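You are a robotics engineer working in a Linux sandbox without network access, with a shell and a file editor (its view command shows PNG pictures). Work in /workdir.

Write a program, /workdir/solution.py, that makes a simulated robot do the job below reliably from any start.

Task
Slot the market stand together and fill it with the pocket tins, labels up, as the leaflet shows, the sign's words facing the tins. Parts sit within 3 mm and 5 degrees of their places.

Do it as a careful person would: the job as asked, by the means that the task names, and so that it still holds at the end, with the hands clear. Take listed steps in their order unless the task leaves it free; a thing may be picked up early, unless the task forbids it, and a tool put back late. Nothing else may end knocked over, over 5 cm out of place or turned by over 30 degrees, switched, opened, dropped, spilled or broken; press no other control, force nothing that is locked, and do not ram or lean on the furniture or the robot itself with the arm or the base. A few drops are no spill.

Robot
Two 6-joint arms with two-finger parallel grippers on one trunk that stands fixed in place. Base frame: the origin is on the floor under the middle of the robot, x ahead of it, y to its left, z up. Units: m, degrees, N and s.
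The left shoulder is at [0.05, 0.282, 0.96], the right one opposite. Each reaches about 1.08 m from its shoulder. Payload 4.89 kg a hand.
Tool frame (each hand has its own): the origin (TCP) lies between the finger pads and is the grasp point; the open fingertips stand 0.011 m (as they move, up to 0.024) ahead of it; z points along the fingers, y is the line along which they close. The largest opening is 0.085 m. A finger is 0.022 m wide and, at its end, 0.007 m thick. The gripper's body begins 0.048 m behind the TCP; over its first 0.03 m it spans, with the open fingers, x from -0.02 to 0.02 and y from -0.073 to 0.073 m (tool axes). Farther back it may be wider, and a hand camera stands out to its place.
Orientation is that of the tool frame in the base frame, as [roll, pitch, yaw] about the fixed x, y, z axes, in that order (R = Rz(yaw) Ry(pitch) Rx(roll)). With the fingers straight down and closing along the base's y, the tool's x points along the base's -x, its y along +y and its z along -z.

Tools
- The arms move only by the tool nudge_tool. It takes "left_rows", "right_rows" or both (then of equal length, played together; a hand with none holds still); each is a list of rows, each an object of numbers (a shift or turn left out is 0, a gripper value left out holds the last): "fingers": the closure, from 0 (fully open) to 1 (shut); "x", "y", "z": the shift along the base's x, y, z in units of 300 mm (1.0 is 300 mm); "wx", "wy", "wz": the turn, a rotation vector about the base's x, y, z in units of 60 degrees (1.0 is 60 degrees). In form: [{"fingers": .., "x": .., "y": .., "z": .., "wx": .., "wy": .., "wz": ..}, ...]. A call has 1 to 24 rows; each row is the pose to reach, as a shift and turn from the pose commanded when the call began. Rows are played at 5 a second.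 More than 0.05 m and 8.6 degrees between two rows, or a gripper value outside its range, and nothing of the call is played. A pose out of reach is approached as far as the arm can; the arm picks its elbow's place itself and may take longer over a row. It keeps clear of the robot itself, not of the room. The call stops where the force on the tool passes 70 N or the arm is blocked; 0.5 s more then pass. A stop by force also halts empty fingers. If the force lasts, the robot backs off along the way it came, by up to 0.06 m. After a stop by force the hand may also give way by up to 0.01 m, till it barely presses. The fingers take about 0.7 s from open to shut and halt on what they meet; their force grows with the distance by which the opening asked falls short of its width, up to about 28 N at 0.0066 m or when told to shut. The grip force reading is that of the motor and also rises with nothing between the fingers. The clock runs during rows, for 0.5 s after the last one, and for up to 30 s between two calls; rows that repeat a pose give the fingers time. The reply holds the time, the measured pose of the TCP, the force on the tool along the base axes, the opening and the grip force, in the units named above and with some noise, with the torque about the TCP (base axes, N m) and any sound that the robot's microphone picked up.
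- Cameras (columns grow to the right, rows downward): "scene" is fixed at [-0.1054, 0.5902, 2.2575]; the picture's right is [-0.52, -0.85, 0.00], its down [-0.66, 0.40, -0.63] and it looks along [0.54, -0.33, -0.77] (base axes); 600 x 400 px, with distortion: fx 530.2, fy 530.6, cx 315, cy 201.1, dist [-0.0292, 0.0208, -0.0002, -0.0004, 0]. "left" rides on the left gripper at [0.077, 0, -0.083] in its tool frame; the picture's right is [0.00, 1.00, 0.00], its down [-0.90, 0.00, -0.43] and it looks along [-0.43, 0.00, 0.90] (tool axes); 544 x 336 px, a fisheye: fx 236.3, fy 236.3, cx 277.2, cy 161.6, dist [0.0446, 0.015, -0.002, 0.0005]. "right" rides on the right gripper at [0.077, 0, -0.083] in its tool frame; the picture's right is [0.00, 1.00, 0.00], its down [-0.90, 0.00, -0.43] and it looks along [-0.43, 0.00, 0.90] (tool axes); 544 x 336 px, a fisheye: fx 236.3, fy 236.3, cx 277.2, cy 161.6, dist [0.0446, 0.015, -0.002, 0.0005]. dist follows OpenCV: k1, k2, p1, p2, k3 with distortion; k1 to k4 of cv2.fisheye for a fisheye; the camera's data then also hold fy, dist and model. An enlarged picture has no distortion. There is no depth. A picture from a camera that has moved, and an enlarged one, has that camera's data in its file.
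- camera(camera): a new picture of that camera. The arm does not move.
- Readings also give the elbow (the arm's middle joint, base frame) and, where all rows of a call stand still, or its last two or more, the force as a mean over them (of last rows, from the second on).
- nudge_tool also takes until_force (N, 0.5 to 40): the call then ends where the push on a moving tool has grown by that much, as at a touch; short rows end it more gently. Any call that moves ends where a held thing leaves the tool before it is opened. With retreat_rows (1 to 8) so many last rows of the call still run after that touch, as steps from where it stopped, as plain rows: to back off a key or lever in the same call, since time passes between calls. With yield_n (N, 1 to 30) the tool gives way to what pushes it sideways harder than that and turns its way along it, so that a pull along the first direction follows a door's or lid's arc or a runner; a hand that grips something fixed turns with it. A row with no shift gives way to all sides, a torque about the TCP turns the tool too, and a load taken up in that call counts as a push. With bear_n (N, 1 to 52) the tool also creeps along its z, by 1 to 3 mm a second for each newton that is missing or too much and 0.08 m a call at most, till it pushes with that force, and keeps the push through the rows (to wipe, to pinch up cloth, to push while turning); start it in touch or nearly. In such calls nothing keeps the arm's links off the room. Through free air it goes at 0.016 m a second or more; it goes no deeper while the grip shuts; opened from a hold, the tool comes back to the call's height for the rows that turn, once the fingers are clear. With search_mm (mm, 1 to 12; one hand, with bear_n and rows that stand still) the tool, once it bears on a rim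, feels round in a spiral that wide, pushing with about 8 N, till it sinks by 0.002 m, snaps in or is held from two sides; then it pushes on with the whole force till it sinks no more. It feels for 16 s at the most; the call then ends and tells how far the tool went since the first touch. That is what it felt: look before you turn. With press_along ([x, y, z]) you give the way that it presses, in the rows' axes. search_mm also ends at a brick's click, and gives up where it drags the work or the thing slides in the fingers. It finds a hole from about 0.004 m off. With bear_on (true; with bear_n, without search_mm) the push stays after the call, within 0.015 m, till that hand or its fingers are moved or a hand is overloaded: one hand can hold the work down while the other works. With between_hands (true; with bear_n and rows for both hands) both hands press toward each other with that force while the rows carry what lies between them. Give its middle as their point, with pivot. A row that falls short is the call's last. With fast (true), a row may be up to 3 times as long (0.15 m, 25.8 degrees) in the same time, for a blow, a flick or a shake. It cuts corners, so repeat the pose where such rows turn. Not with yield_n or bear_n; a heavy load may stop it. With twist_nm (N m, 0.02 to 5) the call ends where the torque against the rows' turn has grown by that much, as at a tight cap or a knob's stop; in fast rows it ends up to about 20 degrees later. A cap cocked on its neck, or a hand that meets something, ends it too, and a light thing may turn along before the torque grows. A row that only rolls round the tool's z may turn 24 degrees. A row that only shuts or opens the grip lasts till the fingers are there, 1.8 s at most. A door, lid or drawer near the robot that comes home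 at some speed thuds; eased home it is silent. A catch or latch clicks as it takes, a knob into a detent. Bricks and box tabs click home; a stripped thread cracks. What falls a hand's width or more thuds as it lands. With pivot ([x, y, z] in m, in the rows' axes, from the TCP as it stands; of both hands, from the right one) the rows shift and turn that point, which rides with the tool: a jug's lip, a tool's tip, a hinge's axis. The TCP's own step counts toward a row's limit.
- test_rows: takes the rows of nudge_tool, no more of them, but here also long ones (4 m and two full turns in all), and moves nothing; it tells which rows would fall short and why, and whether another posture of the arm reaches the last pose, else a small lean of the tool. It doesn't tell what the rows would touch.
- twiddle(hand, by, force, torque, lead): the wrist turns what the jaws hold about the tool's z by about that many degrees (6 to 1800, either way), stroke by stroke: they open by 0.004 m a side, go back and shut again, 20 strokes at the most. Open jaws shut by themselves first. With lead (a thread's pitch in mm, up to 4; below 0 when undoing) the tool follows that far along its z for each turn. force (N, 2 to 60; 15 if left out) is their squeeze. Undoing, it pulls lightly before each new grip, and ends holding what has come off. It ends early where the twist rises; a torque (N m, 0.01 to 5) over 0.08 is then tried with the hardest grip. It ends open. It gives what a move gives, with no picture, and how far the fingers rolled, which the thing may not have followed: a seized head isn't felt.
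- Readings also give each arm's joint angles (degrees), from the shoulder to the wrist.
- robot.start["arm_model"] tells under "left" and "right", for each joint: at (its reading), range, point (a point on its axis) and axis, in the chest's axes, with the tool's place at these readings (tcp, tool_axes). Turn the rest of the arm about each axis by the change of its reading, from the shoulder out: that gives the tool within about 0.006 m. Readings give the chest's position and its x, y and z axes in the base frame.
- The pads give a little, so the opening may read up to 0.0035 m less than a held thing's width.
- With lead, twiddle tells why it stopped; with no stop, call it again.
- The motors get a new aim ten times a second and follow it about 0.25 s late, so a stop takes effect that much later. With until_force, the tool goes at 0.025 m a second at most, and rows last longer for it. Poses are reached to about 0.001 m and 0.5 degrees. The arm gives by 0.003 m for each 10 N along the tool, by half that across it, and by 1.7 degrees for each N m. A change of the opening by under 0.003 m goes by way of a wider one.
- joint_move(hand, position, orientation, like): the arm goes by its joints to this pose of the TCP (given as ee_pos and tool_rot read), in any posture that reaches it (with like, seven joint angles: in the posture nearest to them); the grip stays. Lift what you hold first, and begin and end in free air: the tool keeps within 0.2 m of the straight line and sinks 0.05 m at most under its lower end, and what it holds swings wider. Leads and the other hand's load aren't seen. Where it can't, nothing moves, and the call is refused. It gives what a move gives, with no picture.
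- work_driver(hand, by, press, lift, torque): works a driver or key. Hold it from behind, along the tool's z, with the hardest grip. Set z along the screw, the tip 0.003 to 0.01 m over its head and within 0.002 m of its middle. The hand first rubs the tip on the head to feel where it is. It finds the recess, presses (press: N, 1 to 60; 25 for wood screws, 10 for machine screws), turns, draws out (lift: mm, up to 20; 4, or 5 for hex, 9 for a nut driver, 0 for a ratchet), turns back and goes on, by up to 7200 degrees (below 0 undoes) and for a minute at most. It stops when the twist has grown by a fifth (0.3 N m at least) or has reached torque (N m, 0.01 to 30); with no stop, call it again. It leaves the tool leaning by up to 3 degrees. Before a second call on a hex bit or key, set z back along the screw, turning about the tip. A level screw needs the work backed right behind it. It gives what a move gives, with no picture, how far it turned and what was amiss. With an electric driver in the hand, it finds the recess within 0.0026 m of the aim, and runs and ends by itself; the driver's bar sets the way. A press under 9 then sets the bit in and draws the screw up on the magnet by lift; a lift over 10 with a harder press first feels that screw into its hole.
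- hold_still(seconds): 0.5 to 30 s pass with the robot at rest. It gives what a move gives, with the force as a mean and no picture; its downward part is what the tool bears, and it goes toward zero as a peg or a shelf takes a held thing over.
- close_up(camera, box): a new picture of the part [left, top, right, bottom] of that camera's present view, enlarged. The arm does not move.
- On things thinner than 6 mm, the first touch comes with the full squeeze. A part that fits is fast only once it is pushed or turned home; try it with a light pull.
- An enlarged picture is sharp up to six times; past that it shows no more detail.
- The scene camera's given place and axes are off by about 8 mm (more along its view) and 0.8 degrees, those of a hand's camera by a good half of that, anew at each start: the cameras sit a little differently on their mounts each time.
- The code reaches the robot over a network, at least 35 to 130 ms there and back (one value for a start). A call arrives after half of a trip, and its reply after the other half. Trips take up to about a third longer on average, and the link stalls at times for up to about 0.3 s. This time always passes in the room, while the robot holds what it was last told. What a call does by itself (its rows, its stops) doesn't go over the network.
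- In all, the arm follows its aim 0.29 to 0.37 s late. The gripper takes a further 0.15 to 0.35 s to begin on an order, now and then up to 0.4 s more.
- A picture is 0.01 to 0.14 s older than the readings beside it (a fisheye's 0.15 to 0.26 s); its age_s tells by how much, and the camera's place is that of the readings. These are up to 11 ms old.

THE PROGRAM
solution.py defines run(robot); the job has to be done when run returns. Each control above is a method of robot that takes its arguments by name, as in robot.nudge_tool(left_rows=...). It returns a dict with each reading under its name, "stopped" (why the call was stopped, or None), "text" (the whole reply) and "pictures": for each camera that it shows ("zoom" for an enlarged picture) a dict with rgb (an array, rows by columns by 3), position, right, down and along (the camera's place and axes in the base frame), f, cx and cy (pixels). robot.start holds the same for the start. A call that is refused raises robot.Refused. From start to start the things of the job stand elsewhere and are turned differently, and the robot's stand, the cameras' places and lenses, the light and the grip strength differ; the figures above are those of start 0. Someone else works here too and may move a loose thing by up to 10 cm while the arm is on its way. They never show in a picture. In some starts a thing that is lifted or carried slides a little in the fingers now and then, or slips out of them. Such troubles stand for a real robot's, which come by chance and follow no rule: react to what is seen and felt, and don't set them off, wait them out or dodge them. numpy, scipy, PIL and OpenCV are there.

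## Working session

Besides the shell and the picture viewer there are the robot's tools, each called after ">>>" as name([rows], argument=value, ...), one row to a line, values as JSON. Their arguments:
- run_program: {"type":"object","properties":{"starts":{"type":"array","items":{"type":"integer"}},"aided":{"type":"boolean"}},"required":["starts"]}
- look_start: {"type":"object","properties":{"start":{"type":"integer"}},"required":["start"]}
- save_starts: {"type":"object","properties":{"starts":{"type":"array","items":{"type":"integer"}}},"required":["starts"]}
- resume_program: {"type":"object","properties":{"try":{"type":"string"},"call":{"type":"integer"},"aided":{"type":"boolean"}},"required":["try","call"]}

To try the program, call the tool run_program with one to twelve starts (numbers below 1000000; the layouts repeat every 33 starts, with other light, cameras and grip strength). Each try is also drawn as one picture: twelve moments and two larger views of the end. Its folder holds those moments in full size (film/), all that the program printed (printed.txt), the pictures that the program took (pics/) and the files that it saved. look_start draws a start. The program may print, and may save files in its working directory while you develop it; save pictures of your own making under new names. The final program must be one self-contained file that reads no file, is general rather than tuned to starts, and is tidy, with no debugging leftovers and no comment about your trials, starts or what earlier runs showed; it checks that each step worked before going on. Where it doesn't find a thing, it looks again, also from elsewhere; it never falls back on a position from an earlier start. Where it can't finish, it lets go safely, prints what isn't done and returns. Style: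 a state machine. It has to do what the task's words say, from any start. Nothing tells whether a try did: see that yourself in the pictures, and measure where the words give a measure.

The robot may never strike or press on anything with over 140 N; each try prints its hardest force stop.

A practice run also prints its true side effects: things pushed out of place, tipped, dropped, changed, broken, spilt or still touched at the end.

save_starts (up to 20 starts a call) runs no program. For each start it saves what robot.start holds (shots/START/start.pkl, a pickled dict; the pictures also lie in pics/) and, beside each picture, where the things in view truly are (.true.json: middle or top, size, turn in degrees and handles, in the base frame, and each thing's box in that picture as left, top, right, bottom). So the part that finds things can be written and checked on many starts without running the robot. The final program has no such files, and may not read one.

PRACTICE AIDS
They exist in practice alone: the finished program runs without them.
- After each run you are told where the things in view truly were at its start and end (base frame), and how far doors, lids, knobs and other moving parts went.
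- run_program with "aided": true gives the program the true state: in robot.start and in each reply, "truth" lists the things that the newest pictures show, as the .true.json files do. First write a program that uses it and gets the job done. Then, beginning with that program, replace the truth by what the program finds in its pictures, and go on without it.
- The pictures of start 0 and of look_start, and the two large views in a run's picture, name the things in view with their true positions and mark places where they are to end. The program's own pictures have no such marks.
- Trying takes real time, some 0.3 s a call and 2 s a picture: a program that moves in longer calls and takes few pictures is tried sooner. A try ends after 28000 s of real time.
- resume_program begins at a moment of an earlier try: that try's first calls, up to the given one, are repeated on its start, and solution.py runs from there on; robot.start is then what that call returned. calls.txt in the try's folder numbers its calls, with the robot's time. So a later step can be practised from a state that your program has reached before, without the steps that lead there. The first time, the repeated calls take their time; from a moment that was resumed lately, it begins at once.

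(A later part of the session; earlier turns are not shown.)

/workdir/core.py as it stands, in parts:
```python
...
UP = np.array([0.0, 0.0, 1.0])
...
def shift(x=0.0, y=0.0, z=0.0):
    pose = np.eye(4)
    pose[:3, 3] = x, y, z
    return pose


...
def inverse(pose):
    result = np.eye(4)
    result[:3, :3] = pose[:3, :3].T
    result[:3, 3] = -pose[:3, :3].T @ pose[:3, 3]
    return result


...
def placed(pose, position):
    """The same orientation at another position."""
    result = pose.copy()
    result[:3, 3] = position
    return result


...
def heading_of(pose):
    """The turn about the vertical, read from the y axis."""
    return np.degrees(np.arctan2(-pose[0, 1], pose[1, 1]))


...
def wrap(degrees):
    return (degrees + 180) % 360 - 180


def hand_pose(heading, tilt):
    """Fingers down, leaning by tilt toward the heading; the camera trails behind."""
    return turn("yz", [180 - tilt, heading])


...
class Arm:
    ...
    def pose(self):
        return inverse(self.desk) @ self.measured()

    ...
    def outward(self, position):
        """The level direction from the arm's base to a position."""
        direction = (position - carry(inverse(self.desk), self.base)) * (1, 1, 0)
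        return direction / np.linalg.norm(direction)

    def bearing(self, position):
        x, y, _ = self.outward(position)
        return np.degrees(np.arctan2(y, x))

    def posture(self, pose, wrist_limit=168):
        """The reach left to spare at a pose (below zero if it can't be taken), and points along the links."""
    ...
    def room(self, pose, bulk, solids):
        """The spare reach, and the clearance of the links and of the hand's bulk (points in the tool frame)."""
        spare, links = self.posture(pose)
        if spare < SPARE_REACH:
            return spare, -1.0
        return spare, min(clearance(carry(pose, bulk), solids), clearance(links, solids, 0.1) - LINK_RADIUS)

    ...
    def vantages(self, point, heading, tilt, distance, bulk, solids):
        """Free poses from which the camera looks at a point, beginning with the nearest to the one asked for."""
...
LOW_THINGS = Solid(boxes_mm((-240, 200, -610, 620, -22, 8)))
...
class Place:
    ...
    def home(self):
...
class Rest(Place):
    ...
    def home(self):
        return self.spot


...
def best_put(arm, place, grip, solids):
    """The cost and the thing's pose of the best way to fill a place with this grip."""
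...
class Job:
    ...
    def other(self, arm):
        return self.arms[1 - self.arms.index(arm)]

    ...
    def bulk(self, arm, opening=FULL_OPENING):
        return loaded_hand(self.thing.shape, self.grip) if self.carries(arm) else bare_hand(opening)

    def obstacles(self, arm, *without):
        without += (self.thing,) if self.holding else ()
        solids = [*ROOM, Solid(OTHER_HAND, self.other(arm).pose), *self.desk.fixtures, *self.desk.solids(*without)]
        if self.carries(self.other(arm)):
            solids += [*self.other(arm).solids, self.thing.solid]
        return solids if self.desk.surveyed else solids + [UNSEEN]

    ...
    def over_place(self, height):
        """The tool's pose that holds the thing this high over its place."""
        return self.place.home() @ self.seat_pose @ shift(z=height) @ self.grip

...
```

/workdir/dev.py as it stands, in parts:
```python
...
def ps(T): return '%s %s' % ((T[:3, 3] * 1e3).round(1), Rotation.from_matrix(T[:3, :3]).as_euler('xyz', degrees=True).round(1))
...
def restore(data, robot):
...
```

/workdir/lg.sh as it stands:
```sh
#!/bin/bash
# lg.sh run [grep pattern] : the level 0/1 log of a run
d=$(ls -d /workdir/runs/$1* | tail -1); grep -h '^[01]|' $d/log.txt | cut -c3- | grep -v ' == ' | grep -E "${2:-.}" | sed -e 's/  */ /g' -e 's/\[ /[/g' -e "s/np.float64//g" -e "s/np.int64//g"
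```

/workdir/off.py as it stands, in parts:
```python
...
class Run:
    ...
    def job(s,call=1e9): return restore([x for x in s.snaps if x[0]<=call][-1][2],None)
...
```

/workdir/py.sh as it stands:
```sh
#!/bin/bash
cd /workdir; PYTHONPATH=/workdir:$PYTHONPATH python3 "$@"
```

```bash
cd /workdir; python3 sm.py 018 | cut -c1-200; ./lg.sh 018_start102 | head -60 | cut -c1-160
```

```text
018_start100 pecks 111111111111111 {'SEARCH': 1, 'CHOOSE': 17} 305 664s cpu 94 s
     42 102s in hand [-1.1 -2.9 -0.1] [ 0.2 0.2 -0.1] [89. 79.] 352
     83 189s in hand [-0.9 1.1 -5.1] [-0. -0.3 -0.4] [85.] 141
     119 263s in hand [-0.7 0.3 -5.3] [ 0.2 -1.4 -0.5] [93.] 156
018_start101 pecks 4312111111011115 {'SEARCH': 2, 'RECOVER': 1, 'CHOOSE': 24} 377 804s cpu 141 s
     96 202s in hand [-0.9 0.6 -6.4] [-0.1 -0.2 -0.4] [97.] 154
     192 421s calendula tin 3 cost inf False
     258 546s in hand [ 0.2 0. -4.7] [ 0. -0.5 0. ] [98.] 49
     272 580s SOUND ['heard: thud']
     272 580s HALTED stopped in row 15 (right hand): the held thing left the tool; the commanded pose is now the measured one
     287 610s in hand [ 3.4 -0. -0.2] [-0.2 -0.7 0. ] [100.] 50
018_start102 pecks  {'SEARCH': 8, 'CHOOSE': 9, 'ALIGN': 0, 'REVIEW': 0} 80 190s cpu 67 s
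018_start103 pecks 410101010101010101 {'CHOOSE': 11, 'ALIGN': 10, 'REVIEW': 0} 189 424s cpu 91 s
018_start104 pecks 111111111111114 {'SEARCH': 1, 'CHOOSE': 17, 'ALIGN': 16} 304 627s cpu 65 s
018_start105 pecks 320101010101010101 {'CHOOSE': 11, 'ALIGN': 10, 'REVIEW': 0} 189 440s cpu 99 s
/workdir/runs/018_start106 no log
018_start107 pecks 110101010101 {'RECOVER': 3, 'CHOOSE': 11, 'ALIGN': 7, 'REVIEW': 0} 151 357s cpu 80 s
     141 330s HALTED stopped in row 10 (left hand): the arm was blocked (forearm on something outside); the commanded pose is now the measured one
     145 341s HALTED stopped in row 10 (left hand): the arm was blocked (forearm on something outside); the commanded pose is now the measured one
     149 352s HALTED stopped in row 10 (left hand): the arm was blocked (forearm on something outside); the commanded pose is now the measured one
018_start108 pecks 431111111111113 {'SEARCH': 1, 'CHOOSE': 17, 'ALIGN': 16} 345 761s cpu 111 s
     67 168s in hand [-1.7 0.1 2.6] [-0.1 0. -0.2] [86. 77.] 357
     165 385s calendula tin 3 cost inf False
018_start109 pecks 170 {'SEARCH': 1, 'CHOOSE': 3, 'ALIGN': 9, 'REVIEW': 0} 150 256s cpu 51 s
     49 116s inspect None
     148 252s SOUND ['heard: thud']
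018_start110 pecks (10)55111111211114 {'SEARCH': 8, 'RECOVER': 1, 'CHOOSE': 24, 'ALIGN': 17, 'REVIEW': 0} 516 1158s cpu 251 s
     99 203s in hand [-0.9 -0.1 2.6] [ 0.1 -0.4 0.2] [87. 82.] 364
     149 300s in hand [0.1 0.1 0.3] [-0. -2.7 -0.1] [96.] 156
     381 786s inspect ('[ 97. -4.2 113.9] [ -0.3 -5.9 -89.3]', (0.25), (65))
     407 856s sign cost inf False
     427 910s sign cost inf False
     447 968s sign cost inf False
     455 994s HALTED stopped in row 7 (right hand): the arm was blocked; the commanded pose is now the measured one
     456 995s sign cost inf False
     475 1043s sign cost inf False
     495 1098s sign cost inf False
018_start111 pecks 222111111111117 {'ALIGN': 16} 319 676s cpu 96 s
     154 334s grasp stopped in row 9 (right hand): the force on the tool changed by as much as was asked; the commanded pose now lies on the row's line, as far along as the to
3 14s right plinth ('[9.7 12.9 -18.3] [0. 0. -0.4]', (0.95), (303))
6 25s left plinth ('[-3.5 -12.4 -8.5] [-0. 0. 0.6]', (0.99), (300))
8 28s left plinth ('[1.9 -11.8 -8.2] [0. 0.1 0.6]', (0.97), (308))
10 32s left plinth ('[5.2 -7. -7.9] [-0.2 0. 0.5]', (1.0), (317))
12 36s left plinth ('[3.1 -12.3 -5.8] [-0.2 0.2 0.5]', (1.0), (319))
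12 36s left calibration [4.2 -3.5 -5.7] [-0.1 -0.2 0.5] residual 0.17
12 36s left desk [838.6 1.4 762.5] [0. 0. -0.4]
15 44s right plinth ('[4.7 3.8 4.4] [0. -0.1 -0.1]', (0.99), (310))
17 48s right plinth ('[0.3 7.7 3.4] [-0.1 -0.1 -0.1]', (0.95), (294))
19 52s right plinth ('[-5. 5.9 3.4] [0.1 -0. -0.1]', (1.0), (299))
21 56s right plinth ('[-1.1 6.5 5.1] [0.1 0.1 -0. ]', (0.99), (317))
21 56s right calibration [-8.4 -4.4 1.3] [0.1 0.6 -0.8] residual 0.24
21 56s right desk [837.8 2.8 763.1] [0. 0. 0.5]
23 60s found side [-4.4 -410.2 -12.9] [0.2 -0. -0. ] 0.88 323
23 60s found side [-4.4 -357.8 -12.6] [0.4 -0. 0.2] 0.73 264
23 60s found sign [39.1 -402.8 -13.2] [0.1 0. -0.1] 0.62 116
23 60s found tin lavender [71.7 -299.8 -11.8] [1.9 -2.6 -0. ] 1.00 56
23 60s found tin lavender [-76.4 -209.3 -11.5] [2.6 -1.4 -0. ] 0.98 53
23 60s found tin calendula [-182.6 -235.9 -14.6] [-1.6 -0.2 0. ] 0.96 52
23 60s found tin calendula [-74.4 -299.1 -9.3] [4.3 -3.1 -0.1] 1.00 48
23 60s found tin lavender [-184.6 -346.8 -13.8] [-3. 2. -0.1] 1.00 48
25 65s found tin calendula [73.2 -180. -11.5] [1. -2.7 -0. ] 1.00 55
25 65s found tin comfrey [79.9 -240.2 -22.6] [-0.5 1.6 -0. ] 0.95 53
25 65s found tin comfrey [-158.4 -125. -22.5] [2.8 -2. -0. ] 0.96 46
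28 72s found tin comfrey [-168. 2. -21.4] [-2.5 -0.3 0. ] 1.00 48
30 75s found shelf [-23.1 322. -4.2] [0. 0. 7.6] 0.97 229
30 75s found shelf [-33.4 399.2 -4.2] [0. 0. 7.6] 0.87 228
30 75s found shelf [-12.8 244.8 -4.2] [-0.1 0. 7.5] 0.86 227
30 75s left side cost 7.8 ('right', '[-4.4 -357.8 -12.6] [0.4 -0. 0.2]', '[25. 0. 58.] [-180. 25. -180.]')
33 82s inspect ('[-3.5 -358.7 -13.1] [0.2 -0.2 0.2]', (0.78), (300))
35 87s approach [-4. -359.9 -11.2] [0.6 -1.4 0.4] [34. 78.] 348 [25. -0. 58.] [180. 25. 180.]
37 90s found side [-4. -358.4 -12.8] [0.4 -0. 0.1] 0.87 309
37 90s left side cost 8.1 ('right', '[-4. -358.4 -12.8] [0.4 -0. 0.1]', '[25. 0. 58.] [180. 25. 180.]')
39 95s inspect ('[-3.7 -358.5 -13.2] [0.2 -0.1 0.2]', (0.78), (299))
41 100s approach [-4.1 -360. -12.1] [0.1 -0.9 0.3] [36. 86.] 377 [25. 0. 58.] [180. 25. 180.]
43 103s found side [-4.4 -358.3 -12.8] [0.4 -0. 0.1] 0.82 291
43 103s left side cost 8.0 ('right', '[-4.4 -358.3 -12.8] [0.4 -0. 0.1]', '[25. 0. 58.] [-180. 25. -180.]')
45 109s inspect ('[-3.6 -358.3 -13.3] [0.2 -0.2 0.2]', (0.78), (300))
47 114s approach [-4.6 -359.4 -12.4] [0.2 -0.2 0.7] [53. 44.] 320 [25. -0. 58.] [180. 25. 180.]
49 117s found side [-4. -358.7 -12.7] [0.4 0. 0.1] 0.83 294
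49 117s left side cost 8.5 ('right', '[-4. -358.7 -12.7] [0.4 0. 0.1]', '[25. 0. 58.] [-180. 25. -180.]')
51 122s inspect ('[-4.1 -358.4 -13.3] [0.2 -0.1 0.2]', (0.77), (296))
53 127s approach [-4.7 -359.3 -12.7] [0.2 -0.1 0.7] [57. 45.] 339 [25. 0. 58.] [-180. 25. -180.]
55 130s found side [-4.4 -358.5 -13. ] [0.4 0. 0.1] 0.82 290
55 130s left side cost 8.3 ('right', '[-4.4 -358.5 -13. ] [0.4 0. 0.1]', '[25. -0. 58.] [-180. 25. -180.]')
57 135s inspect ('[-3.5 -358.5 -12.7] [0.2 -0.1 0.1]', (0.78), (300))
59 140s approach [-4.2 -359.5 -12.1] [0.3 -0.4 0.6] [52. 43.] 316 [25. 0. 58.] [180. 25. 180.]
61 143s found side [-4.3 -358.6 -12.9] [0.4 -0. 0.1] 0.81 288
61 143s left side cost 8.4 ('right', '[-4.3 -358.6 -12.9] [0.4 -0. 0.1]', '[25. 0. 58.] [-180. 25. -180.]')
63 149s inspect ('[-3.8 -358.6 -13.1] [0.2 -0.1 0.1]', (0.8), (307))
65 154s approach [-4.1 -359.5 -12.1] [0.6 -1.1 0.5] [41. 67.] 336 [25. 0. 58.] [-180. 25. -180.]
67 156s found side [-4.2 -358.3 -12.7] [0.4 -0. 0.1] 0.82 294
67 156s left side cost 8.0 ('right', '[-4.2 -358.3 -12.7] [0.4 -0. 0.1]', '[25. 0. 58.] [180. 25. 180.]')
69 162s inspect ('[-3.8 -358.7 -13. ] [0.2 -0.1 0.2]', (0.77), (296))
71 167s approach [-4.2 -359.5 -11.9] [0.5 -0.7 0.6] [47. 75.] 369 [25. 0. 58.] [-180. 25. -180.]
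73 170s found side [-4.1 -358.5 -12.7] [0.4 -0. 0.1] 0.83 289
73 170s left side cost 8.3 ('right', '[-4.1 -358.5 -12.7] [0.4 -0. 0.1]', '[25. 0. 58.] [-180. 25. -180.]')
75 175s inspect ('[-3.7 -358.5 -13.1] [0.2 -0.1 0.1]', (0.77), (298))
77 180s approach [-4.1 -359.3 -12.3] [0.5 -0.8 0.6] [47. 51.] 320 [25. 0. 58.] [-180. 25. -180.]
79 183s found side [-4.4 -358.4 -12.9] [0.4 -0. 0.1] 0.84 301
```

```bash
cd /workdir && ./lg.sh 018_start103 | sed -n 28,100p | cut -c1-170
```

```text
29 70s found tin comfrey [163.9 -315. -14.2] [-1.3 2.9 -0. ] 1.00 57
29 70s left side cost 7.5 ('right', '[-3. -369.4 -12.6] [0.2 -0.1 0.1]', '[25. 0. 58.] [180. 20. 180.]')
31 74s inspect ('[-2.6 -370.1 -12.8] [-0.2 -0.2 0. ]', (0.79), (310))
33 80s approach [-2.3 -370.5 -13.9] [-0.1 -0.1 0. ] [77. 82.] 477 [25. 0. 58.] [180. 20. 180.]
35 84s grasp None [0.2 0.5 -0.1] [-0.1 0.1 -0.1] [0.4 -0.6 0.8]
36 86s closed 8.7 20.3 [-0. -0.9 0.1]
37 88s lifted 8.7 [-0.6 0.7 -1. ]
37 88s carry left side 0.3 [0. 0. 0.] [0. 0. 0.]
39 92s support [-0.1 -0.9 0. ] [-0. 0. -0.1] [96.] 73
41 96s register [0.5 1. -0.2] [0. 0. 0.1] 0.96 211
41 96s register [0. 0. 0.] [0. -0. 0.] 0.96 214
41 96s in hand [-2.3 0.5 1.9] [-0.3 0. -0.2] [89. 83.] 357
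43 102s peck [0.1 0.6 14.4] [-0.3 -0. 0. ] [0. 0.4 -1.5]
44 104s rub [-0. 1.6 13.4] [-0.3 -1.2 0.5]
45 105s peck [-0.5 1.4 12.2] [-0.6 -0. -0.1] [-1.1 -1. -2.1]
46 107s rub [-0.3 1.1 12.4] [-3.6 -2.9 1. ]
47 109s rub [-0.4 1.5 12.2] [-4.5 -5.8 3.2]
48 111s rub [-0.1 1.6 12. ] [-2.4 -3. 1.1]
49 113s rub [-0.4 1.3 11.7] [-0.9 -1. 0.6]
50 114s peck [-0.6 1. 7.3] [0.1 0.2 -0.3] [-0.4 -0.6 -1.3]
51 116s rub [-0.5 0.6 7.8] [-2.7 0.8 -0.2]
52 118s peck [-0. 0.8 1.2] [0.2 0.2 -0.2] [1.2 1.1 0.8]
56 126s verify [1.2 0.7 -0.3] [-0.1 -0.4 -0. ] [84.] 169
56 126s right side cost 1.2 ('right', '[-2.9 -421.7 -12.9] [-0.1 -0.1 -0.1]', '[25. 0. 58.] [180. 15. 180.]')
59 136s inspect ('[-2.8 -422. -13.1] [-0.2 -0.1 -0.1]', (0.79), (310))
61 141s approach [-2.7 -422.3 -13.6] [-0.2 -0.1 -0. ] [79. 84.] 480 [25. 0. 58.] [180. 15. 180.]
63 146s grasp None [0.6 0.4 0.7] [-0.1 -0. 0.2] [-0.6 -0.3 -0.5]
64 148s closed 8.7 21.1 [-0.1 -0.3 -0.9]
65 150s lifted 8.7 [-0.4 0.4 -0.3]
65 150s carry right side 0.2 [0. 0. 0.] [0. 0. 0.]
67 153s support [-0.7 0.4 -0. ] [-0. 0. 0.] [89.] 50
69 157s register [1.2 0.2 -0.5] [0. -0.2 0.2] 0.96 220
69 157s register [0. 0.5 0.5] [0. 0. -0.] 0.98 167
69 157s in hand [-1.4 0. 1.4] [-0.4 0.2 0.1] [91. 87.] 379
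71 164s peck [0.1 0.5 0.8] [0. -0.1 -0. ] [-0.5 0.5 -0.4]
75 172s verify [0.9 -0.2 -0. ] [-0.4 -0.5 -0.2] [87.] 175
75 172s lowest shelf cost 11.4 ('left', '[-14.5 383.5 -4.8] [-0. -0. -2.8]', '[-15. 0. 19.2] [-180. 25. -180.]')
77 181s inspect ('[-14.9 383.4 -5.2] [0.1 -0.2 -2.7]', (0.97), (258))
79 185s approach [-14.9 383.6 -4.9] [0.1 -0.1 -2.8] [98. 96.] 484 [-15. 0. 19.2] [180. 25. 180.]
81 190s grasp None [0.1 -0.3 -0.2] [0.2 0.1 0.2] [-0.4 -0.1 0.3]
82 192s closed 52.1 20.7 [0.4 0.1 -0.7]
83 194s lifted 52.1 [0. -0.2 -0.4]
83 194s carry lowest shelf 0.6 [0. 0. 0.] [0. 0. 0.]
83 194s carry rest 0.0 [0. 0. 0.] [0. 0. 0.]
85 198s in hand [-0.3 -0.9 -0.4] [0. -0. -0.1] [93.] 213
87 203s peck [-0.3 -0.4 -0.6] [-0.1 -0.1 -0.1] [0.1 -0.5 -0.6]
89 207s lowest shelf cost 11.5 ('left', '[-15.2 382.8 -5.5] [-0. -0.2 -2.7]', '[-30. 0. 18.6] [-180. 15. -180.]')
91 212s inspect ('[-14.8 382.6 -5.3] [0. -0.2 -2.5]', (0.97), (258))
93 216s approach [-14.8 382.6 -5.3] [0.1 -0.1 -2.6] [97. 94.] 480 [-15. 0. 19.2] [-180. 25. -180.]
95 221s grasp None [0.2 -0.3 0.1] [0.1 -0.2 -0.2] [-0. 0.2 -0.2]
96 223s closed 52.2 20.9 [-0.3 -0.6 -0.6]
97 225s lifted 52.2 [0.2 -0.2 -0.3]
97 225s carry lowest shelf 0.6 [0. 0. 0.] [0. 0. 0.]
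97 225s carry rest 0.0 [0. 0. 0.] [0. 0. 0.]
99 228s in hand [-0.3 -0. -0. ] [0. 0. -0.2] [94.] 212
101 234s peck [0. -0.4 -0.3] [0.1 0. -0.2] [1.1 0.6 2. ]
103 237s lowest shelf cost 13.0 ('left', '[-18.3 305.6 -4.9] [0. -0. -2.8]', '[-15. 0. 19.2] [-180. 25. -180.]')
105 242s inspect ('[-18.6 305.3 -5.2] [0. -0.2 -2.7]', (0.96), (255))
107 245s approach [-18.6 305.7 -4.9] [0.2 0. -2.8] [96. 96.] 481 [-15. 0. 19.2] [-180. 25. -180.]
110 251s grasp None [0. 0.3 0.5] [-0.2 0.1 0.1] [-0.1 -0.5 0.7]
111 253s closed 51.8 20.1 [0.1 -0.2 0.1]
112 255s lifted 51.8 [0.3 0.2 -1.2]
112 255s carry lowest shelf 0.6 [0. 0. 0.] [0. 0. 0.]
112 255s carry rest 0.1 [0. 0. 0.] [0. 0. 0.]
114 258s in hand [-0.4 0. -0.5] [-0. -0.1 0. ] [93.] 210
116 263s peck [0.8 0.5 -0.7] [-0. -0.1 0. ] [0.2 0.2 0.6]
118 267s lowest shelf cost 18.5 ('left', '[-22.1 227.7 -5. ] [0. 0. -2.8]', '[-15. 0. 19.2] [-180. 25. -180.]')
120 273s inspect ('[-22.2 227.8 -5.3] [0. -0.2 -2.6]', (0.97), (257))
122 277s approach [-22.1 227.9 -5.1] [0.1 -0. -2.8] [97. 94.] 479 [-15. -0. 19.2] [180. 25. 180.]
124 281s grasp None [-0.2 0.7 0.2] [0.2 -0.2 -0.1] [-0.6 0.6 -0.3]
125 284s closed 51.9 20.3 [-0.2 -0. 0.4]
126 286s lifted 51.9 [0.2 0. -0.6]
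126 286s carry lowest shelf 0.6 [0. 0. 0.] [0. 0. 0.]
```

```bash
cd /workdir && ./lg.sh 018_start109 | sed -n 26,140p | cut -c1-150
```

```text
27 71s found tin lavender [73.8 -311.3 -11.9] [1.5 -3.2 -0. ] 0.97 37
29 74s found side [-3.2 -369. -13. ] [0.3 -0. 0.1] 0.87 315
29 74s found side [-3.2 -421.2 -13.2] [0.1 -0. -0.1] 0.82 298
29 74s left side cost 8.7 ('right', '[-3.2 -369. -13. ] [0.3 -0. 0.1]', '[25. -0. 58.] [180. 30. 180.]')
31 78s inspect ('[-3.3 -369.9 -13.5] [0. 0. -0.]', (0.85), (333))
33 83s approach [-2.7 -370.6 -15.5] [0.2 0.2 0.1] [76. 79.] 444 [25. 0. 58.] [180. 30. 180.]
36 89s grasp None [0.3 1. -0.8] [-0.3 -0.1 -0.1] [-0.5 1.2 0. ]
37 90s closed 9.6 24.2 [0.1 -0.3 -0.1]
38 93s lifted 9.6 [0.3 -0.2 -1.2]
38 93s carry left side 0.3 [0. 0. 0.] [0. 0. 0.]
41 98s support [-0.3 -1.2 -0. ] [-0. 0. 0.] [71.] 62
43 102s register [0.7 0.3 -0.5] [-0. 0. 0.] 0.95 204
43 102s register [-0. -0. -0.] [-0. 0. -0.] 0.95 205
43 102s in hand [-1.6 -1.7 2.2] [-0.2 -0.1 -0.1] [91. 81.] 346
45 110s peck [0.1 0.2 -0.4] [-0.1 -0. 0. ] [1.1 0.4 2.1]
49 116s verify [1. 0.2 -0.4] [-0.2 -0.5 -0. ] [88.] 156
49 116s right side cost 1.7 ('right', '[-3.2 -421.2 -13.2] [0.1 -0. -0.1]', '[25. 0. 58.] [-180. 15. -180.]')
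49 116s inspect None
52 131s found side [-1.1 -421.4 -13. ] [0.1 0. -0.1] 0.83 152
52 131s right side cost 1.8 ('right', '[-1.1 -421.4 -13. ] [0.1 0. -0.1]', '[25. -0. 58.] [-180. 15. -180.]')
56 141s inspect ('[-3.3 -421.9 -13.4] [-0.1 -0.1 -0. ]', (0.84), (331))
58 146s approach [-3.1 -422.4 -14.3] [0.1 0. 0.1] [83. 84.] 502 [25. 0. 58.] [-180. 15. -180.]
61 152s grasp None [-0.3 0.6 0.5] [0. -0. 0.2] [-0.2 0.6 0.1]
62 154s closed 8.9 24.0 [-1. -2.7 1.2]
63 157s lifted 8.7 [0.2 0.4 -0.8]
63 157s carry right side 0.2 [0. 0. 0.] [0. 0. 0.]
65 160s support [-0.5 -1.5 -0. ] [-0. 0. -0.2] [92.] 57
67 162s register [1.2 -0.1 -0.9] [-0. 0. 0.] 0.93 86
67 162s register [0. -0. -0.] [-0. 0. -0.] 0.94 89
67 162s in hand [-0.6 0.2 1.2] [-0.2 -0.3 0.2] [96. 88.] 184
72 167s peck [-0.7 1.9 49.7] [-0.1 -0.3 0.7] [0.1 -0.7 -1. ]
75 170s support [-0.4 -0. -0. ] [-0. 0. 0.] [89.] 64
77 171s register [1.3 0.9 -0.5] [0. 0. -0.] 0.91 83
77 171s register [0. -0. -0.] [0. 0. -0.] 0.90 82
77 171s in hand [-0.2 -0. 0. ] [-0.1 0.2 0.2] [96. 88.] 184
83 179s peck [-0.1 -0.6 52.6] [-0.2 -0.1 0.4] [-0.7 0. -1.2]
86 181s support [0.1 0.2 -0. ] [-0. 0. -0.] [94.] 60
88 183s register [1.2 0.9 -0.2] [0. 0. -0.] 1.00 87
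88 183s register [0. -0. -0.] [0. 0. -0.] 0.99 86
88 183s in hand [0.1 -0. 0. ] [-0. -0.1 0. ] [94. 88.] 179
95 191s peck [0.3 0.1 65.6] [-0.2 -0.2 0.5] [0.7 -0.4 -1.2]
98 194s support [-0. 0.2 -0. ] [-0. 0. -0.] [90.] 63
100 196s register [1.1 0.4 -0.2] [0. 0. 0.] 0.96 89
100 196s register [0. -0. -0.] [0. 0. 0.] 0.96 88
100 196s in hand [0.1 -0. 0. ] [0. -0.1 -0.1] [95. 84.] 177
107 205s peck [-0.5 0.1 73.9] [-0.2 -0.3 -0.1] [0.2 0.1 -0.2]
110 207s support [-0. -0.3 -0. ] [-0. 0. 0.] [89.] 62
112 209s register [1.3 1. -0.3] [-0. 0. 0.] 0.77 72
112 209s register [-0. 0. -0.] [0. 0. 0.] 0.77 74
112 209s in hand [-0.2 -0. -0.1] [-0. 0.2 0.1] [95. 82.] 171
119 218s peck [0.8 0.4 86.2] [-0.2 -0.1 -0. ] [-0.8 0.2 -0.8]
122 221s support [-0.1 0. -0. ] [-0. 0. 0.] [86.] 63
124 222s register [1.1 1. -0.4] [-0. 0. 0.] 0.97 91
124 222s register [0. 0. -0.] [0. 0. 0.] 0.97 93
124 222s in hand [-0.1 -0.1 -0. ] [-0.1 0.1 0. ] [97. 85.] 175
132 232s peck [0.8 -0.3 97.7] [-0.3 0. -0. ] [-0.5 0.1 -1.1]
135 235s support [-0. -0.2 -0. ] [-0. 0. -0.] [91.] 67
137 237s register [1.3 1.3 -0.3] [-0. 0. 0.] 0.99 94
137 237s register [-0. 0. 0.] [0. -0. 0.] 0.99 96
137 237s in hand [0. -0. 0.] [-0. -0. -0.] [96. 82.] 177
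145 247s peck [0.9 0.5 110.4] [0.1 0.2 -0. ] [-0.6 0.8 -0.7]
147 250s carry rest 0.0 [0. 0. 0.] [0. 0. 0.]
148 252s SOUND ['heard: thud']
150 256s cpu 51 s
```

```bash
cd /workdir && cat > /tmp/a.py <<'E'
from off import *
R=Run('018_start109')
for i in list(range(63,76))+[146,147,148,149]:
    c=R.calls[i]; print(i,c[0],{k:(len(v) if isinstance(v,list) else v) for k,v in c[1].items()}, c[2].get('stopped'))
    if i in (68,69,72): print(c[2]['text'][:900])
E
./py.sh /tmp/a.py
```

```text
63 nudge_tool {'right_rows': 8} None
64 nudge_tool {'right_rows': 13} None
65 close_up {'camera': 'right', 'box': 4} None
66 nudge_tool {'left_rows': 14} None
67 close_up {'camera': 'left', 'box': 4} None
68 nudge_tool {'right_rows': 7} None
time_s: 163.1
left_ee_pos: [0.7094, -0.1629, 1.0424]
left_tool_rot: [-159.6, 23.9, 156.2]
left_force: [-0.3, 0.3, 0.2]
left_ft_torque: [0.03, 0.0, 0.02]
left_grip_width: 0.085
left_grip_force: 0.1
left_joint angles: [27.9, 40.2, 0.0, 61.2, 126.6, 71.3, 3.9]
left_elbow: [0.2988, 0.2824, 1.285]
right_ee_pos: [0.9187, -0.146, 0.8554]
right_tool_rot: [179.9, 15.0, -179.3]
right_force: [-0.3, -0.7, -0.4]
right_ft_torque: [-0.02, 0.01, 0.01]
right_grip_width: 0.0087
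right_grip_force: 23.8
right_joint angles: [9.8, 58.2, 0.0, 49.7, 122.8, 92.3, 8.7]
right_elbow: [0.4166, -0.3505, 1.1849]
right hand out of reach, approached as far as the arm can: row 1 (row 1: the arm would meet the other arm; short by 0.005 m and 0.0 degrees)
right joints allow a turn about the tool's z of: [160.0, -180.0]
chest position: [0.0001, -0.0, 0.9601]
chest axes: [[1.0, 0.0, 0.0], [0.0, 1.0, 0.0], [0.0, 0.0, 1.0]]
69 nudge_tool {'right_rows': 6} None
time_s: 164.0
left_ee_pos: [0.7094, -0.1629, 1.0423]
left_tool_rot: [-159.6, 23.9, 156.2]
left_force: [0.1, -0.7, -0.7]
left_ft_torque: [0.01, 0.03, 0.02]
left_grip_width: 0.085
left_grip_force: 0.1
left_joint angles: [27.9, 40.2, 0.0, 61.2, 126.6, 71.3, 3.9]
left_elbow: [0.2988, 0.2824, 1.285]
right_ee_pos: [0.9187, -0.146, 0.8554]
right_tool_rot: [179.9, 15.0, -179.3]
right_force: [-0.9, -0.8, -1.0]
right_ft_torque: [0.01, 0.03, 0.0]
right_grip_width: 0.0087
right_grip_force: 23.6
right_joint angles: [9.8, 58.2, 0.0, 49.7, 122.8, 92.3, 8.7]
right_elbow: [0.4166, -0.3505, 1.1849]
right hand out of reach, approached as far as the arm can: row 1 (row 1: the arm would meet the other arm; short by 0.006 m and 0.0 degrees)
right joints allow a turn about the tool's z of: [160.0, -180.0]
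chest position: [0.0001, -0.0, 0.9601]
chest axes: [[1.0, 0.0, 0.0], [0.0, 1.0, 0.0], [0.0, 0.0, 1.0]]
70 nudge_tool {'right_rows': 6} None
71 nudge_tool {'right_rows': 21, 'until_force': 4} None
72 nudge_tool {'right_rows': 16, 'until_force': 4} None
time_s: 167.1
left_ee_pos: [0.7094, -0.1629, 1.0424]
left_tool_rot: [-159.6, 23.9, 156.2]
left_force: [0.1, 0.2, 0.0]
left_ft_torque: [0.0, -0.03, -0.01]
left_grip_width: 0.085
left_grip_force: 0.1
left_joint angles: [27.9, 40.2, 0.0, 61.2, 126.6, 71.3, 3.9]
left_elbow: [0.2988, 0.2824, 1.285]
right_ee_pos: [0.9187, -0.146, 0.8554]
right_tool_rot: [179.9, 15.0, -179.3]
right_force: [0.1, -0.7, -1.0]
right_ft_torque: [0.04, 0.03, 0.0]
right_grip_width: 0.0087
right_grip_force: 23.7
right_joint angles: [9.8, 58.2, 0.0, 49.7, 122.8, 92.3, 8.7]
right_elbow: [0.4166, -0.3505, 1.1849]
right hand out of reach, approached as far as the arm can: row 2 (row 2: the arm would meet the other arm; short by 0.003 m and 0.0 degrees)
right joints allow a turn about the tool's z of: [160.0, -180.0]
chest position: [0.0001, -0.0, 0.9601]
chest axes: [[1.0, 0.0, 0.0], [0.0, 1.0, 0.0], [0.0, 0.0, 1.0]]
73 nudge_tool {'right_rows': 3} None
74 nudge_tool {'right_rows': 4} None
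75 close_up {'camera': 'right', 'box': 4} None
146 nudge_tool {'right_rows': 3} None
147 nudge_tool {'right_rows': 4} None
148 nudge_tool {'right_rows': 3} None
149 nudge_tool {'right_rows': 6} None
```

View /workdir/runs/018_start109/film.png

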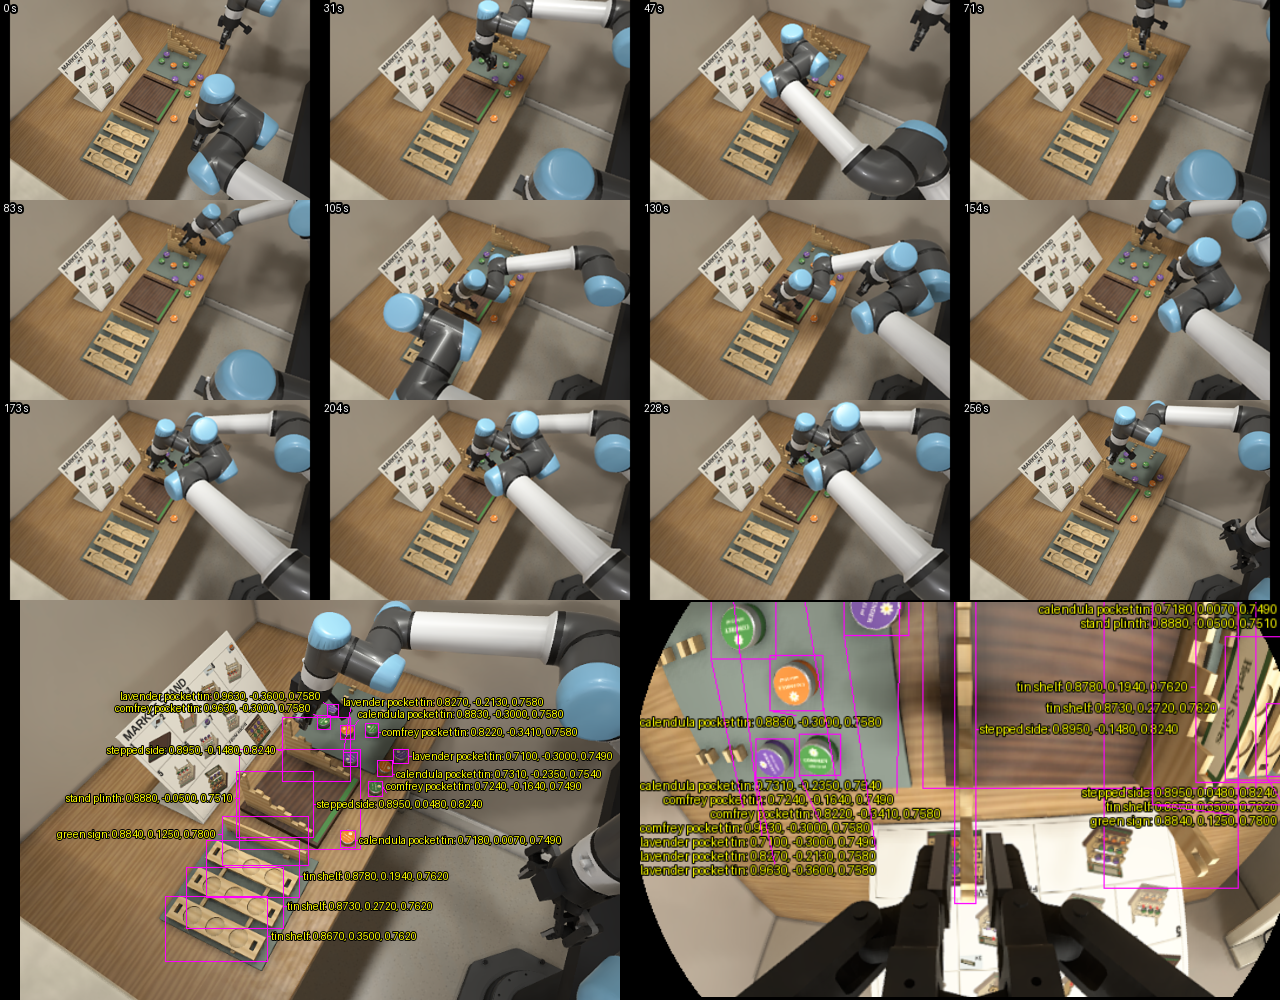

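```bash
cd /workdir && cat > /tmp/a.py <<'E'
from off import *
def why(job,arm,start,goal,bulk,solids):
    print('start',ps(start),arm.room(start,bulk,solids),'goal',ps(goal),arm.room(goal,bulk,solids))
    for h in (0.03,0.09,0.16,0.25):
        for nm,p in (('s',start),('g',goal)):
            print(h,nm,[ '%.3f/%.3f'%arm.room(shift(*(max(h+min(start[2,3],goal[2,3])-p[2,3],0)*UP-pull*arm.outward(p[:3,3])))@p,bulk,solids) for pull in (0,.03,.07,.14)])
def wrist(arm,pose):
    x,y,z,position=(arm.desk@pose)[:3].T; w=position-arm.hand*z-arm.base; r=np.hypot(*w[:2]); a=np.arctan2(w[1],w[0])-np.arcsin(arm.offset/r); ac=np.array([-np.sin(a),np.cos(a),0]); l=np.cross(z,ac); return np.degrees(np.arctan2(l@y,-l@x))
R=Run('018_start103'); job=R.job(83); print(job.state); 
snap=[s for s in R.snaps if s[0]==83][0]; job=restore(snap[2],None); arm=job.arm
cost,seat=best_put(arm,job.place,job.grip,job.obstacles(arm)); job.seat_pose=inverse(job.place.home())@seat
print(job.place.name,cost,ps(job.seat_pose),ps(job.place.home()))
why(job,arm,arm.target,job.over_place(.035),job.bulk(arm),job.obstacles(arm)+[LOW_THINGS]); print(wrist(arm,arm.target),wrist(arm,job.over_place(.035)))
print([ (a.name,ps(a.pose)) for a in job.arms])
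R=Run('018_start109'); snap=[s for s in R.snaps if s[0]==49 and s[1]=='INSPECT'][0]; job=restore(snap[2],None); arm=job.arm
print([ (a.name,ps(a.pose)) for a in job.arms])
o=job.other(arm); goal=inverse(o.desk)@placed(hand_pose(0,0),o.base+(0.38,0.6*o.offset,0.14))
why(job,o,o.target,goal,job.bulk(o),job.obstacles(o)+[LOW_THINGS])
th=job.thing; facing=wrap(heading_of(th.pose@job.grip)-arm.bearing(th.middle)); swing=facing-np.copysign(45,facing)
V=list(itertools.islice(arm.vantages(th.middle,arm.bearing(th.middle)+swing,10,.28,job.bulk(arm),job.obstacles(arm)),3)); print(len(V))
why(job,arm,arm.target,V[0],job.bulk(arm),job.obstacles(arm)+[LOW_THINGS])
E
./py.sh /tmp/a.py; ./lg.sh 018_start107 | tail -22 | cut -c1-170
```

```text
State.CARRY
lowest shelf 0.580091468051331 [0. 0. 0.] [0. 0. 0.] [-63.7  -0.1  19.5] [  0.    0.  -90.4]
start [-29.9 384.3  54.3] [179.9  25.1 177.2] (np.float64(0.26970149830635637), np.float64(0.022972866298558086)) goal [-63.6  15.2  74.2] [-180.    24.9   89.6] (np.float64(0.12571572565143851), np.float64(-0.016785882906576816))
0.03 s ['0.267/0.030', '0.297/0.030', '0.338/0.030', '0.410/0.030']
0.03 g ['0.124/-0.025', '0.154/-0.016', '0.194/0.016', '0.264/0.022']
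0.09 s ['0.257/0.030', '0.287/0.030', '0.326/0.030', '0.396/0.030']
0.09 g ['0.114/-0.057', '0.143/-0.032', '0.182/0.000', '0.251/0.030']
0.16 s ['0.237/0.030', '0.266/0.030', '0.304/0.030', '0.370/0.030']
0.16 g ['0.095/-0.075', '0.124/-0.051', '0.162/-0.018', '0.227/0.005']
0.25 s ['0.201/0.030', '0.228/0.030', '0.264/0.030', '0.324/0.030']
0.25 g ['0.062/-0.078', '0.090/-0.075', '0.126/-0.057', '0.187/-0.020']
6.996750800722848 72.37784123912353
[('left', '[-30.  383.7  54.7] [180.   25.  177.4]'), ('right', '[ 18.8 -98.6  90.6] [179.6  15.4 179.7]')]
[('left', '[-448.3  387.   337.1] [-180.     0.2  179.8]'), ('right', '[ 6.5 99.6 83.9] [ 179.9   29.5 -180. ]')]
start [-448.5  386.9  337.6] [180.   0. 180.] (np.float64(0.3522364287721924), 0.03) goal [-448.5  386.9  337.6] [180.   0. 180.] (np.float64(0.35223642877219247), 0.03)
0.03 s ['0.327/0.030', '0.344/0.030', '0.364/0.030', '0.391/0.030']
0.03 g ['0.327/0.030', '0.344/0.030', '0.364/0.030', '0.391/0.030']
0.09 s ['0.276/0.030', '0.291/0.030', '0.309/0.030', '0.332/0.030']
0.09 g ['0.276/0.030', '0.291/0.030', '0.309/0.030', '0.332/0.030']
0.16 s ['0.214/0.030', '0.227/0.030', '0.243/0.030', '0.264/0.030']
0.16 g ['0.214/0.030', '0.227/0.030', '0.243/0.030', '0.264/0.030']
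0.25 s ['0.132/0.030', '0.144/0.030', '0.157/0.030', '0.176/0.030']
0.25 g ['0.132/0.030', '0.144/0.030', '0.157/0.030', '0.176/0.030']
3
start [ 8.1 98.2 82.9] [ 179.8   29.4 -180. ] (np.float64(0.05997573628776354), np.float64(0.029561960535603067)) goal [ -51.3 -371.9  224.3] [180.   10.  134.9] (np.float64(0.1318050514885417), 0.03)
0.03 s ['0.057/0.030', '0.087/0.030', '0.128/0.030', '0.198/0.030']
0.03 g ['0.132/0.030', '0.160/0.030', '0.198/0.030', '0.262/0.030']
0.09 s ['0.049/0.030', '0.078/0.030', '0.118/0.030', '0.187/0.030']
0.09 g ['0.132/0.030', '0.160/0.030', '0.198/0.030', '0.262/0.030']
0.16 s ['0.033/0.030', '0.062/0.030', '0.101/0.030', '0.168/0.030']
0.16 g ['0.125/0.030', '0.153/0.030', '0.190/0.030', '0.253/0.030']
0.25 s ['0.004/-1.000', '0.032/0.030', '0.069/0.030', '0.134/0.030']
0.25 g ['0.085/0.030', '0.111/0.030', '0.146/0.030', '0.205/0.030']
120 282s in hand [-0.2 0. 0.1] [-0.1 -0.1 0. ] [89.] 100
122 288s peck [-0.2 -0.1 0.1] [-0.1 -0.2 0. ] [-0.1 -0.2 1.6]
124 291s lowest shelf cost 13.5 ('left', '[-17.3 331. -4.6] [0.4 -0.3 -4.3]', '[-30. 0. 18.6] [180. 15. 180.]')
126 296s inspect ('[-17.4 330.8 -5. ] [0.1 -0.2 -4.3]', (0.97), (258))
128 300s approach [-17.4 330.9 -4.8] [0.1 -0.1 -4.5] [98. 96.] 485 [-30. -0. 18.6] [180. 15. 180.]
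130 304s grasp None [0.3 -0.2 -0.1] [0.1 -0.2 -0. ] [-0.5 -0.1 0.7]
131 306s closed 52.1 22.6 [0.6 -0.1 -0.2]
132 309s lifted 52.1 [-0.6 0.3 -1.1]
132 309s carry lowest shelf 0.7 [0. 0. 0.] [0. 0. 0.]
132 309s carry rest 0.0 [0. 0. 0.] [0. 0. 0.]
134 312s in hand [-0.1 -0. -0.4] [0. 0. 0.] [91.] 166
136 317s peck [0.3 0.4 -0.1] [0. 0. 0.] [0.8 0.5 0.2]
138 321s lowest shelf cost 14.0 ('left', '[-12.7 409.3 -5.1] [-0.2 -0. -4.4]', '[-15. -0. 18.3] [180. 45. 180.]')
140 326s inspect ('[-12.6 409.6 -5.4] [-0.1 -0.1 -4.5]', (0.98), (260))
141 330s HALTED stopped in row 10 (left hand): the arm was blocked (forearm on something outside); the commanded pose is now the measured one
142 331s lowest shelf cost 13.9 ('left', '[-12.6 409.6 -5.4] [-0.1 -0.1 -4.5]', '[-15. 0. 18.3] [180. 45. 180.]')
144 337s inspect ('[-12.6 409.7 -5.2] [-0. -0.1 -4.5]', (0.98), (260))
145 341s HALTED stopped in row 10 (left hand): the arm was blocked (forearm on something outside); the commanded pose is now the measured one
146 342s lowest shelf cost 13.9 ('left', '[-12.6 409.7 -5.2] [-0. -0.1 -4.5]', '[-15. 0. 18.3] [180. 45. 180.]')
148 348s inspect ('[-12.5 409.6 -5.2] [-0. -0.1 -4.5]', (0.98), (261))
149 352s HALTED stopped in row 10 (left hand): the arm was blocked (forearm on something outside); the commanded pose is now the measured one
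151 357s cpu 80 s
```

```bash
cd /workdir && cat > /tmp/a.py <<'E'
from off import *
R=Run('018_start107'); print(R.calls[141][2]['text'][:1100]); job=R.job(141); arm=job.arm
print(ps(arm.pose)); print(arm.posture(arm.pose)[1]*1e3)
print(ps(arm.desk))
E
./py.sh /tmp/a.py; ls runs/018_start107/film
```

```text
time_s: 330.1
left_ee_pos: [0.8291, 0.3483, 0.8285]
left_tool_rot: [-178.6, 42.6, 179.4]
left_force: [0.6, -1.0, -0.8]
left_mean force: [-0.55, 3.46, -4.19]
left_ft_torque: [0.03, 0.02, 0.06]
left_grip_width: 0.0645
left_grip_force: 0.1
left_joint angles: [-6.7, 44.6, 0.0, 101.0, 187.8, 83.7, -5.4]
left_elbow: [0.3543, 0.4508, 1.2645]
right_ee_pos: [0.9079, -0.1472, 0.8527]
right_tool_rot: [179.8, 14.5, -180.0]
right_force: [-0.1, 0.5, -0.1]
right_mean force: [0.78, 0.6, -0.97]
right_ft_torque: [0.04, 0.03, 0.05]
right_grip_width: 0.0155
right_grip_force: 0.1
right_joint angles: [9.8, 56.8, 0.0, 52.6, 123.7, 92.2, 9.5]
right_elbow: [0.4085, -0.3534, 1.1931]
left joints allow a turn about the tool's z of: [170.0, -180.0]
the left forearm leant on something, up to 36 N
chest position: [0.0, -0.0001, 0.96]
chest axes: [[1.0, 0.0001, 0.0], [-0.0001, 1.0, 0.0], [0.0, 0.0, 1.0]]
stops so far: 1
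stopped in row 10 (left hand): the arm was blocked (forearm on something outside); the commanded pose is now the measured one
[-61.6 396.4  66.6] [-178.6   42.6  179.8]
[[-535.2  499.9  500.8]
 [-491.2  505.3  436.1]
 [-447.2  510.7  371.5]
 [-403.2  516.2  306.8]
 [-359.2  521.6  242.1]
 [-315.2  527.   177.4]
 [-307.   460.5  177.4]
 [-298.8  394.   177.4]
 [-225.3  403.1  244.7]]
[888.3 -48.5 761.9] [ 0.   0.  -0.4]
00_0s.png
01_28s.png
02_53s.png
03_77s.png
04_96s.png
05_121s.png
06_148s.png
07_187s.png
08_223s.png
09_267s.png
10_317s.png
11_358s.png
```

View /workdir/runs/018_start107/film.png

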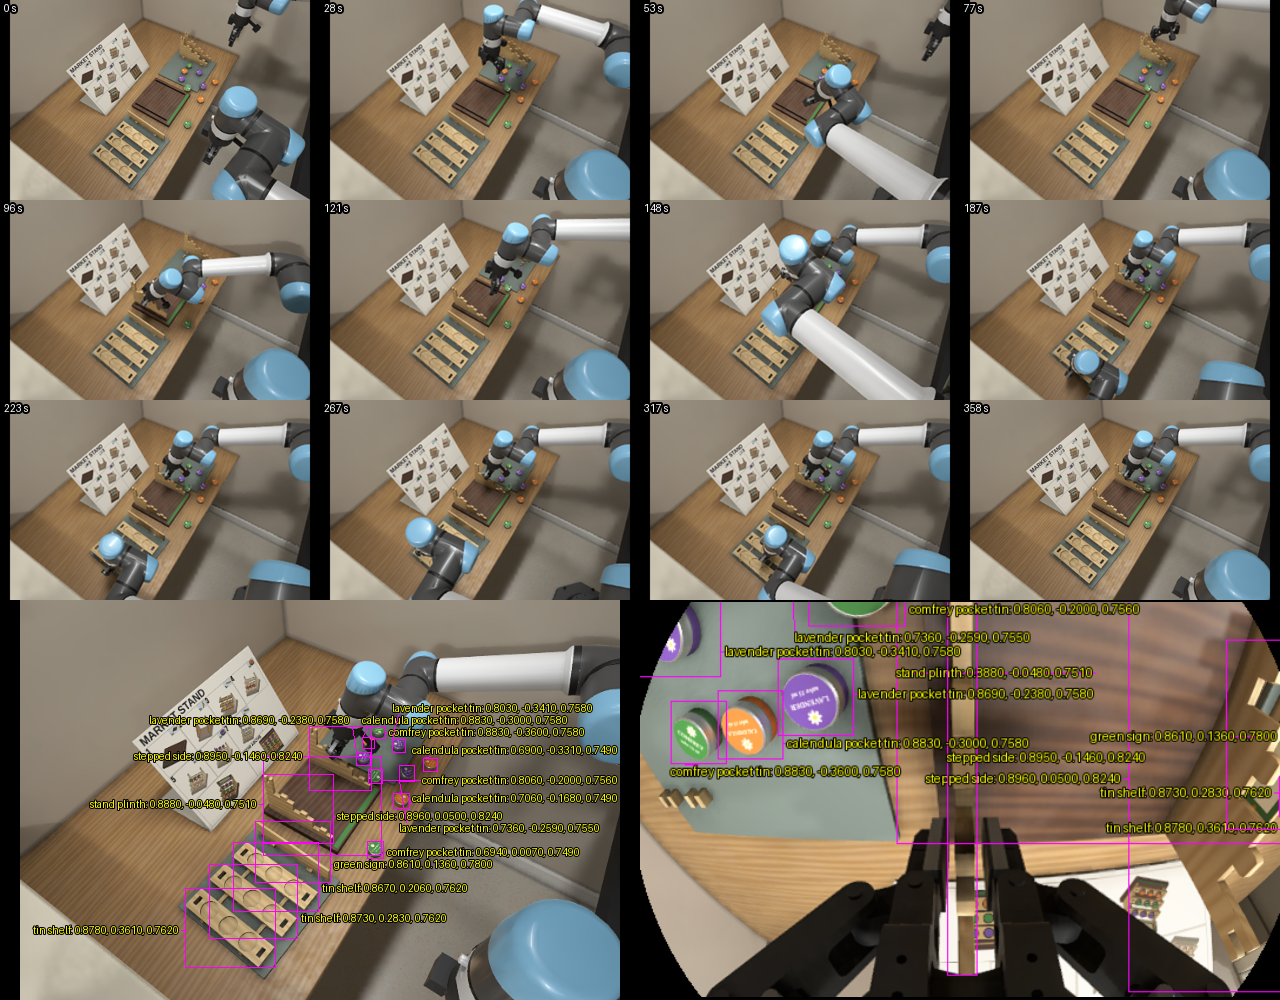

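```bash
cd /workdir && cat > /tmp/a.py <<'E'
import cv2,numpy as np,pickle
from bev import *
ims=[]
for s in range(0,40):
    d=pickle.load(open(f'shots/{s}/start.pkl','rb')); p=d['pictures']['scene']; print(s,np.round(p['position'],2),np.round(p['along'],2),end=' | ' if s%2==0 else '\n')
E
./py.sh /tmp/a.py
```

```text
0 [-0.11  0.59  2.26] [ 0.54 -0.33 -0.77] | 1 [0.68 0.57 1.67] [ 0.07 -0.52 -0.85]
2 [0.62 0.51 1.69] [ 0.16 -0.46 -0.87] | 3 [ 0.51 -0.28  1.78] [ 0.26  0.28 -0.93]
4 [0.57 0.67 1.43] [ 0.31 -0.68 -0.66] | 5 [ 0.6  -0.19  1.63] [ 0.03  0.59 -0.81]
6 [0.5  0.75 1.42] [ 0.35 -0.68 -0.64] | 7 [0.14 0.88 2.23] [ 0.34 -0.52 -0.78]
8 [0.61 0.68 1.47] [ 0.27 -0.68 -0.68] | 9 [-0.03  1.22  1.81] [ 0.47 -0.68 -0.57]
10 [0.6  0.69 1.49] [ 0.29 -0.67 -0.68] | 11 [-0.38  1.66  1.69] [ 0.53 -0.76 -0.38]
12 [0.72 0.72 1.43] [ 0.1  -0.75 -0.66] | 13 [0.29 0.68 1.93] [ 0.31 -0.5  -0.81]
14 [0.96 0.09 1.56] [-0.37 -0.57 -0.73] | 15 [-0.16  0.81  2.06] [ 0.56 -0.47 -0.68]
16 [0.67 0.65 1.57] [ 0.15 -0.62 -0.77] | 17 [0.95 0.17 1.55] [-0.32 -0.62 -0.72]
18 [0.45 0.74 1.98] [ 0.19 -0.53 -0.83] | 19 [ 0.55 -0.13  1.84] [ 0.17  0.12 -0.98]
20 [0.2  0.57 1.93] [ 0.42 -0.46 -0.78] | 21 [ 0.52 -0.06  1.84] [ 0.19  0.01 -0.98]
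22 [ 0.52 -0.34  1.85] [ 0.25  0.31 -0.92] | 23 [ 0.48 -0.3   1.84] [ 0.25  0.16 -0.96]
24 [-0.05  0.81  2.14] [ 0.49 -0.45 -0.74] | 25 [0.09 1.79 2.05] [ 0.33 -0.77 -0.55]
26 [0.47 0.77 1.4 ] [ 0.29 -0.74 -0.61] | 27 [0.43 0.65 1.55] [ 0.43 -0.54 -0.72]
28 [0.54 0.52 1.67] [ 0.22 -0.51 -0.83] | 29 [0.66 0.59 1.67] [ 0.16 -0.52 -0.84]
30 [0.87 0.12 1.63] [-0.27 -0.56 -0.78] | 31 [-0.02  0.8   2.19] [ 0.46 -0.44 -0.77]
32 [0.46 0.77 2.01] [ 0.24 -0.54 -0.81] | 33 [0.19 0.51 1.97] [ 0.45 -0.35 -0.82]
34 [0.41 0.77 1.37] [ 0.34 -0.73 -0.59] | 35 [0.44 0.8  1.24] [ 0.42 -0.79 -0.46]
36 [0.58 0.16 1.83] [ 0.18 -0.12 -0.98] | 37 [0.54 0.64 1.45] [ 0.33 -0.66 -0.67]
38 [-0.2   0.5   1.46] [ 0.74  0.05 -0.67] | 39 [0.59 0.54 1.67] [ 0.2  -0.46 -0.86]
```

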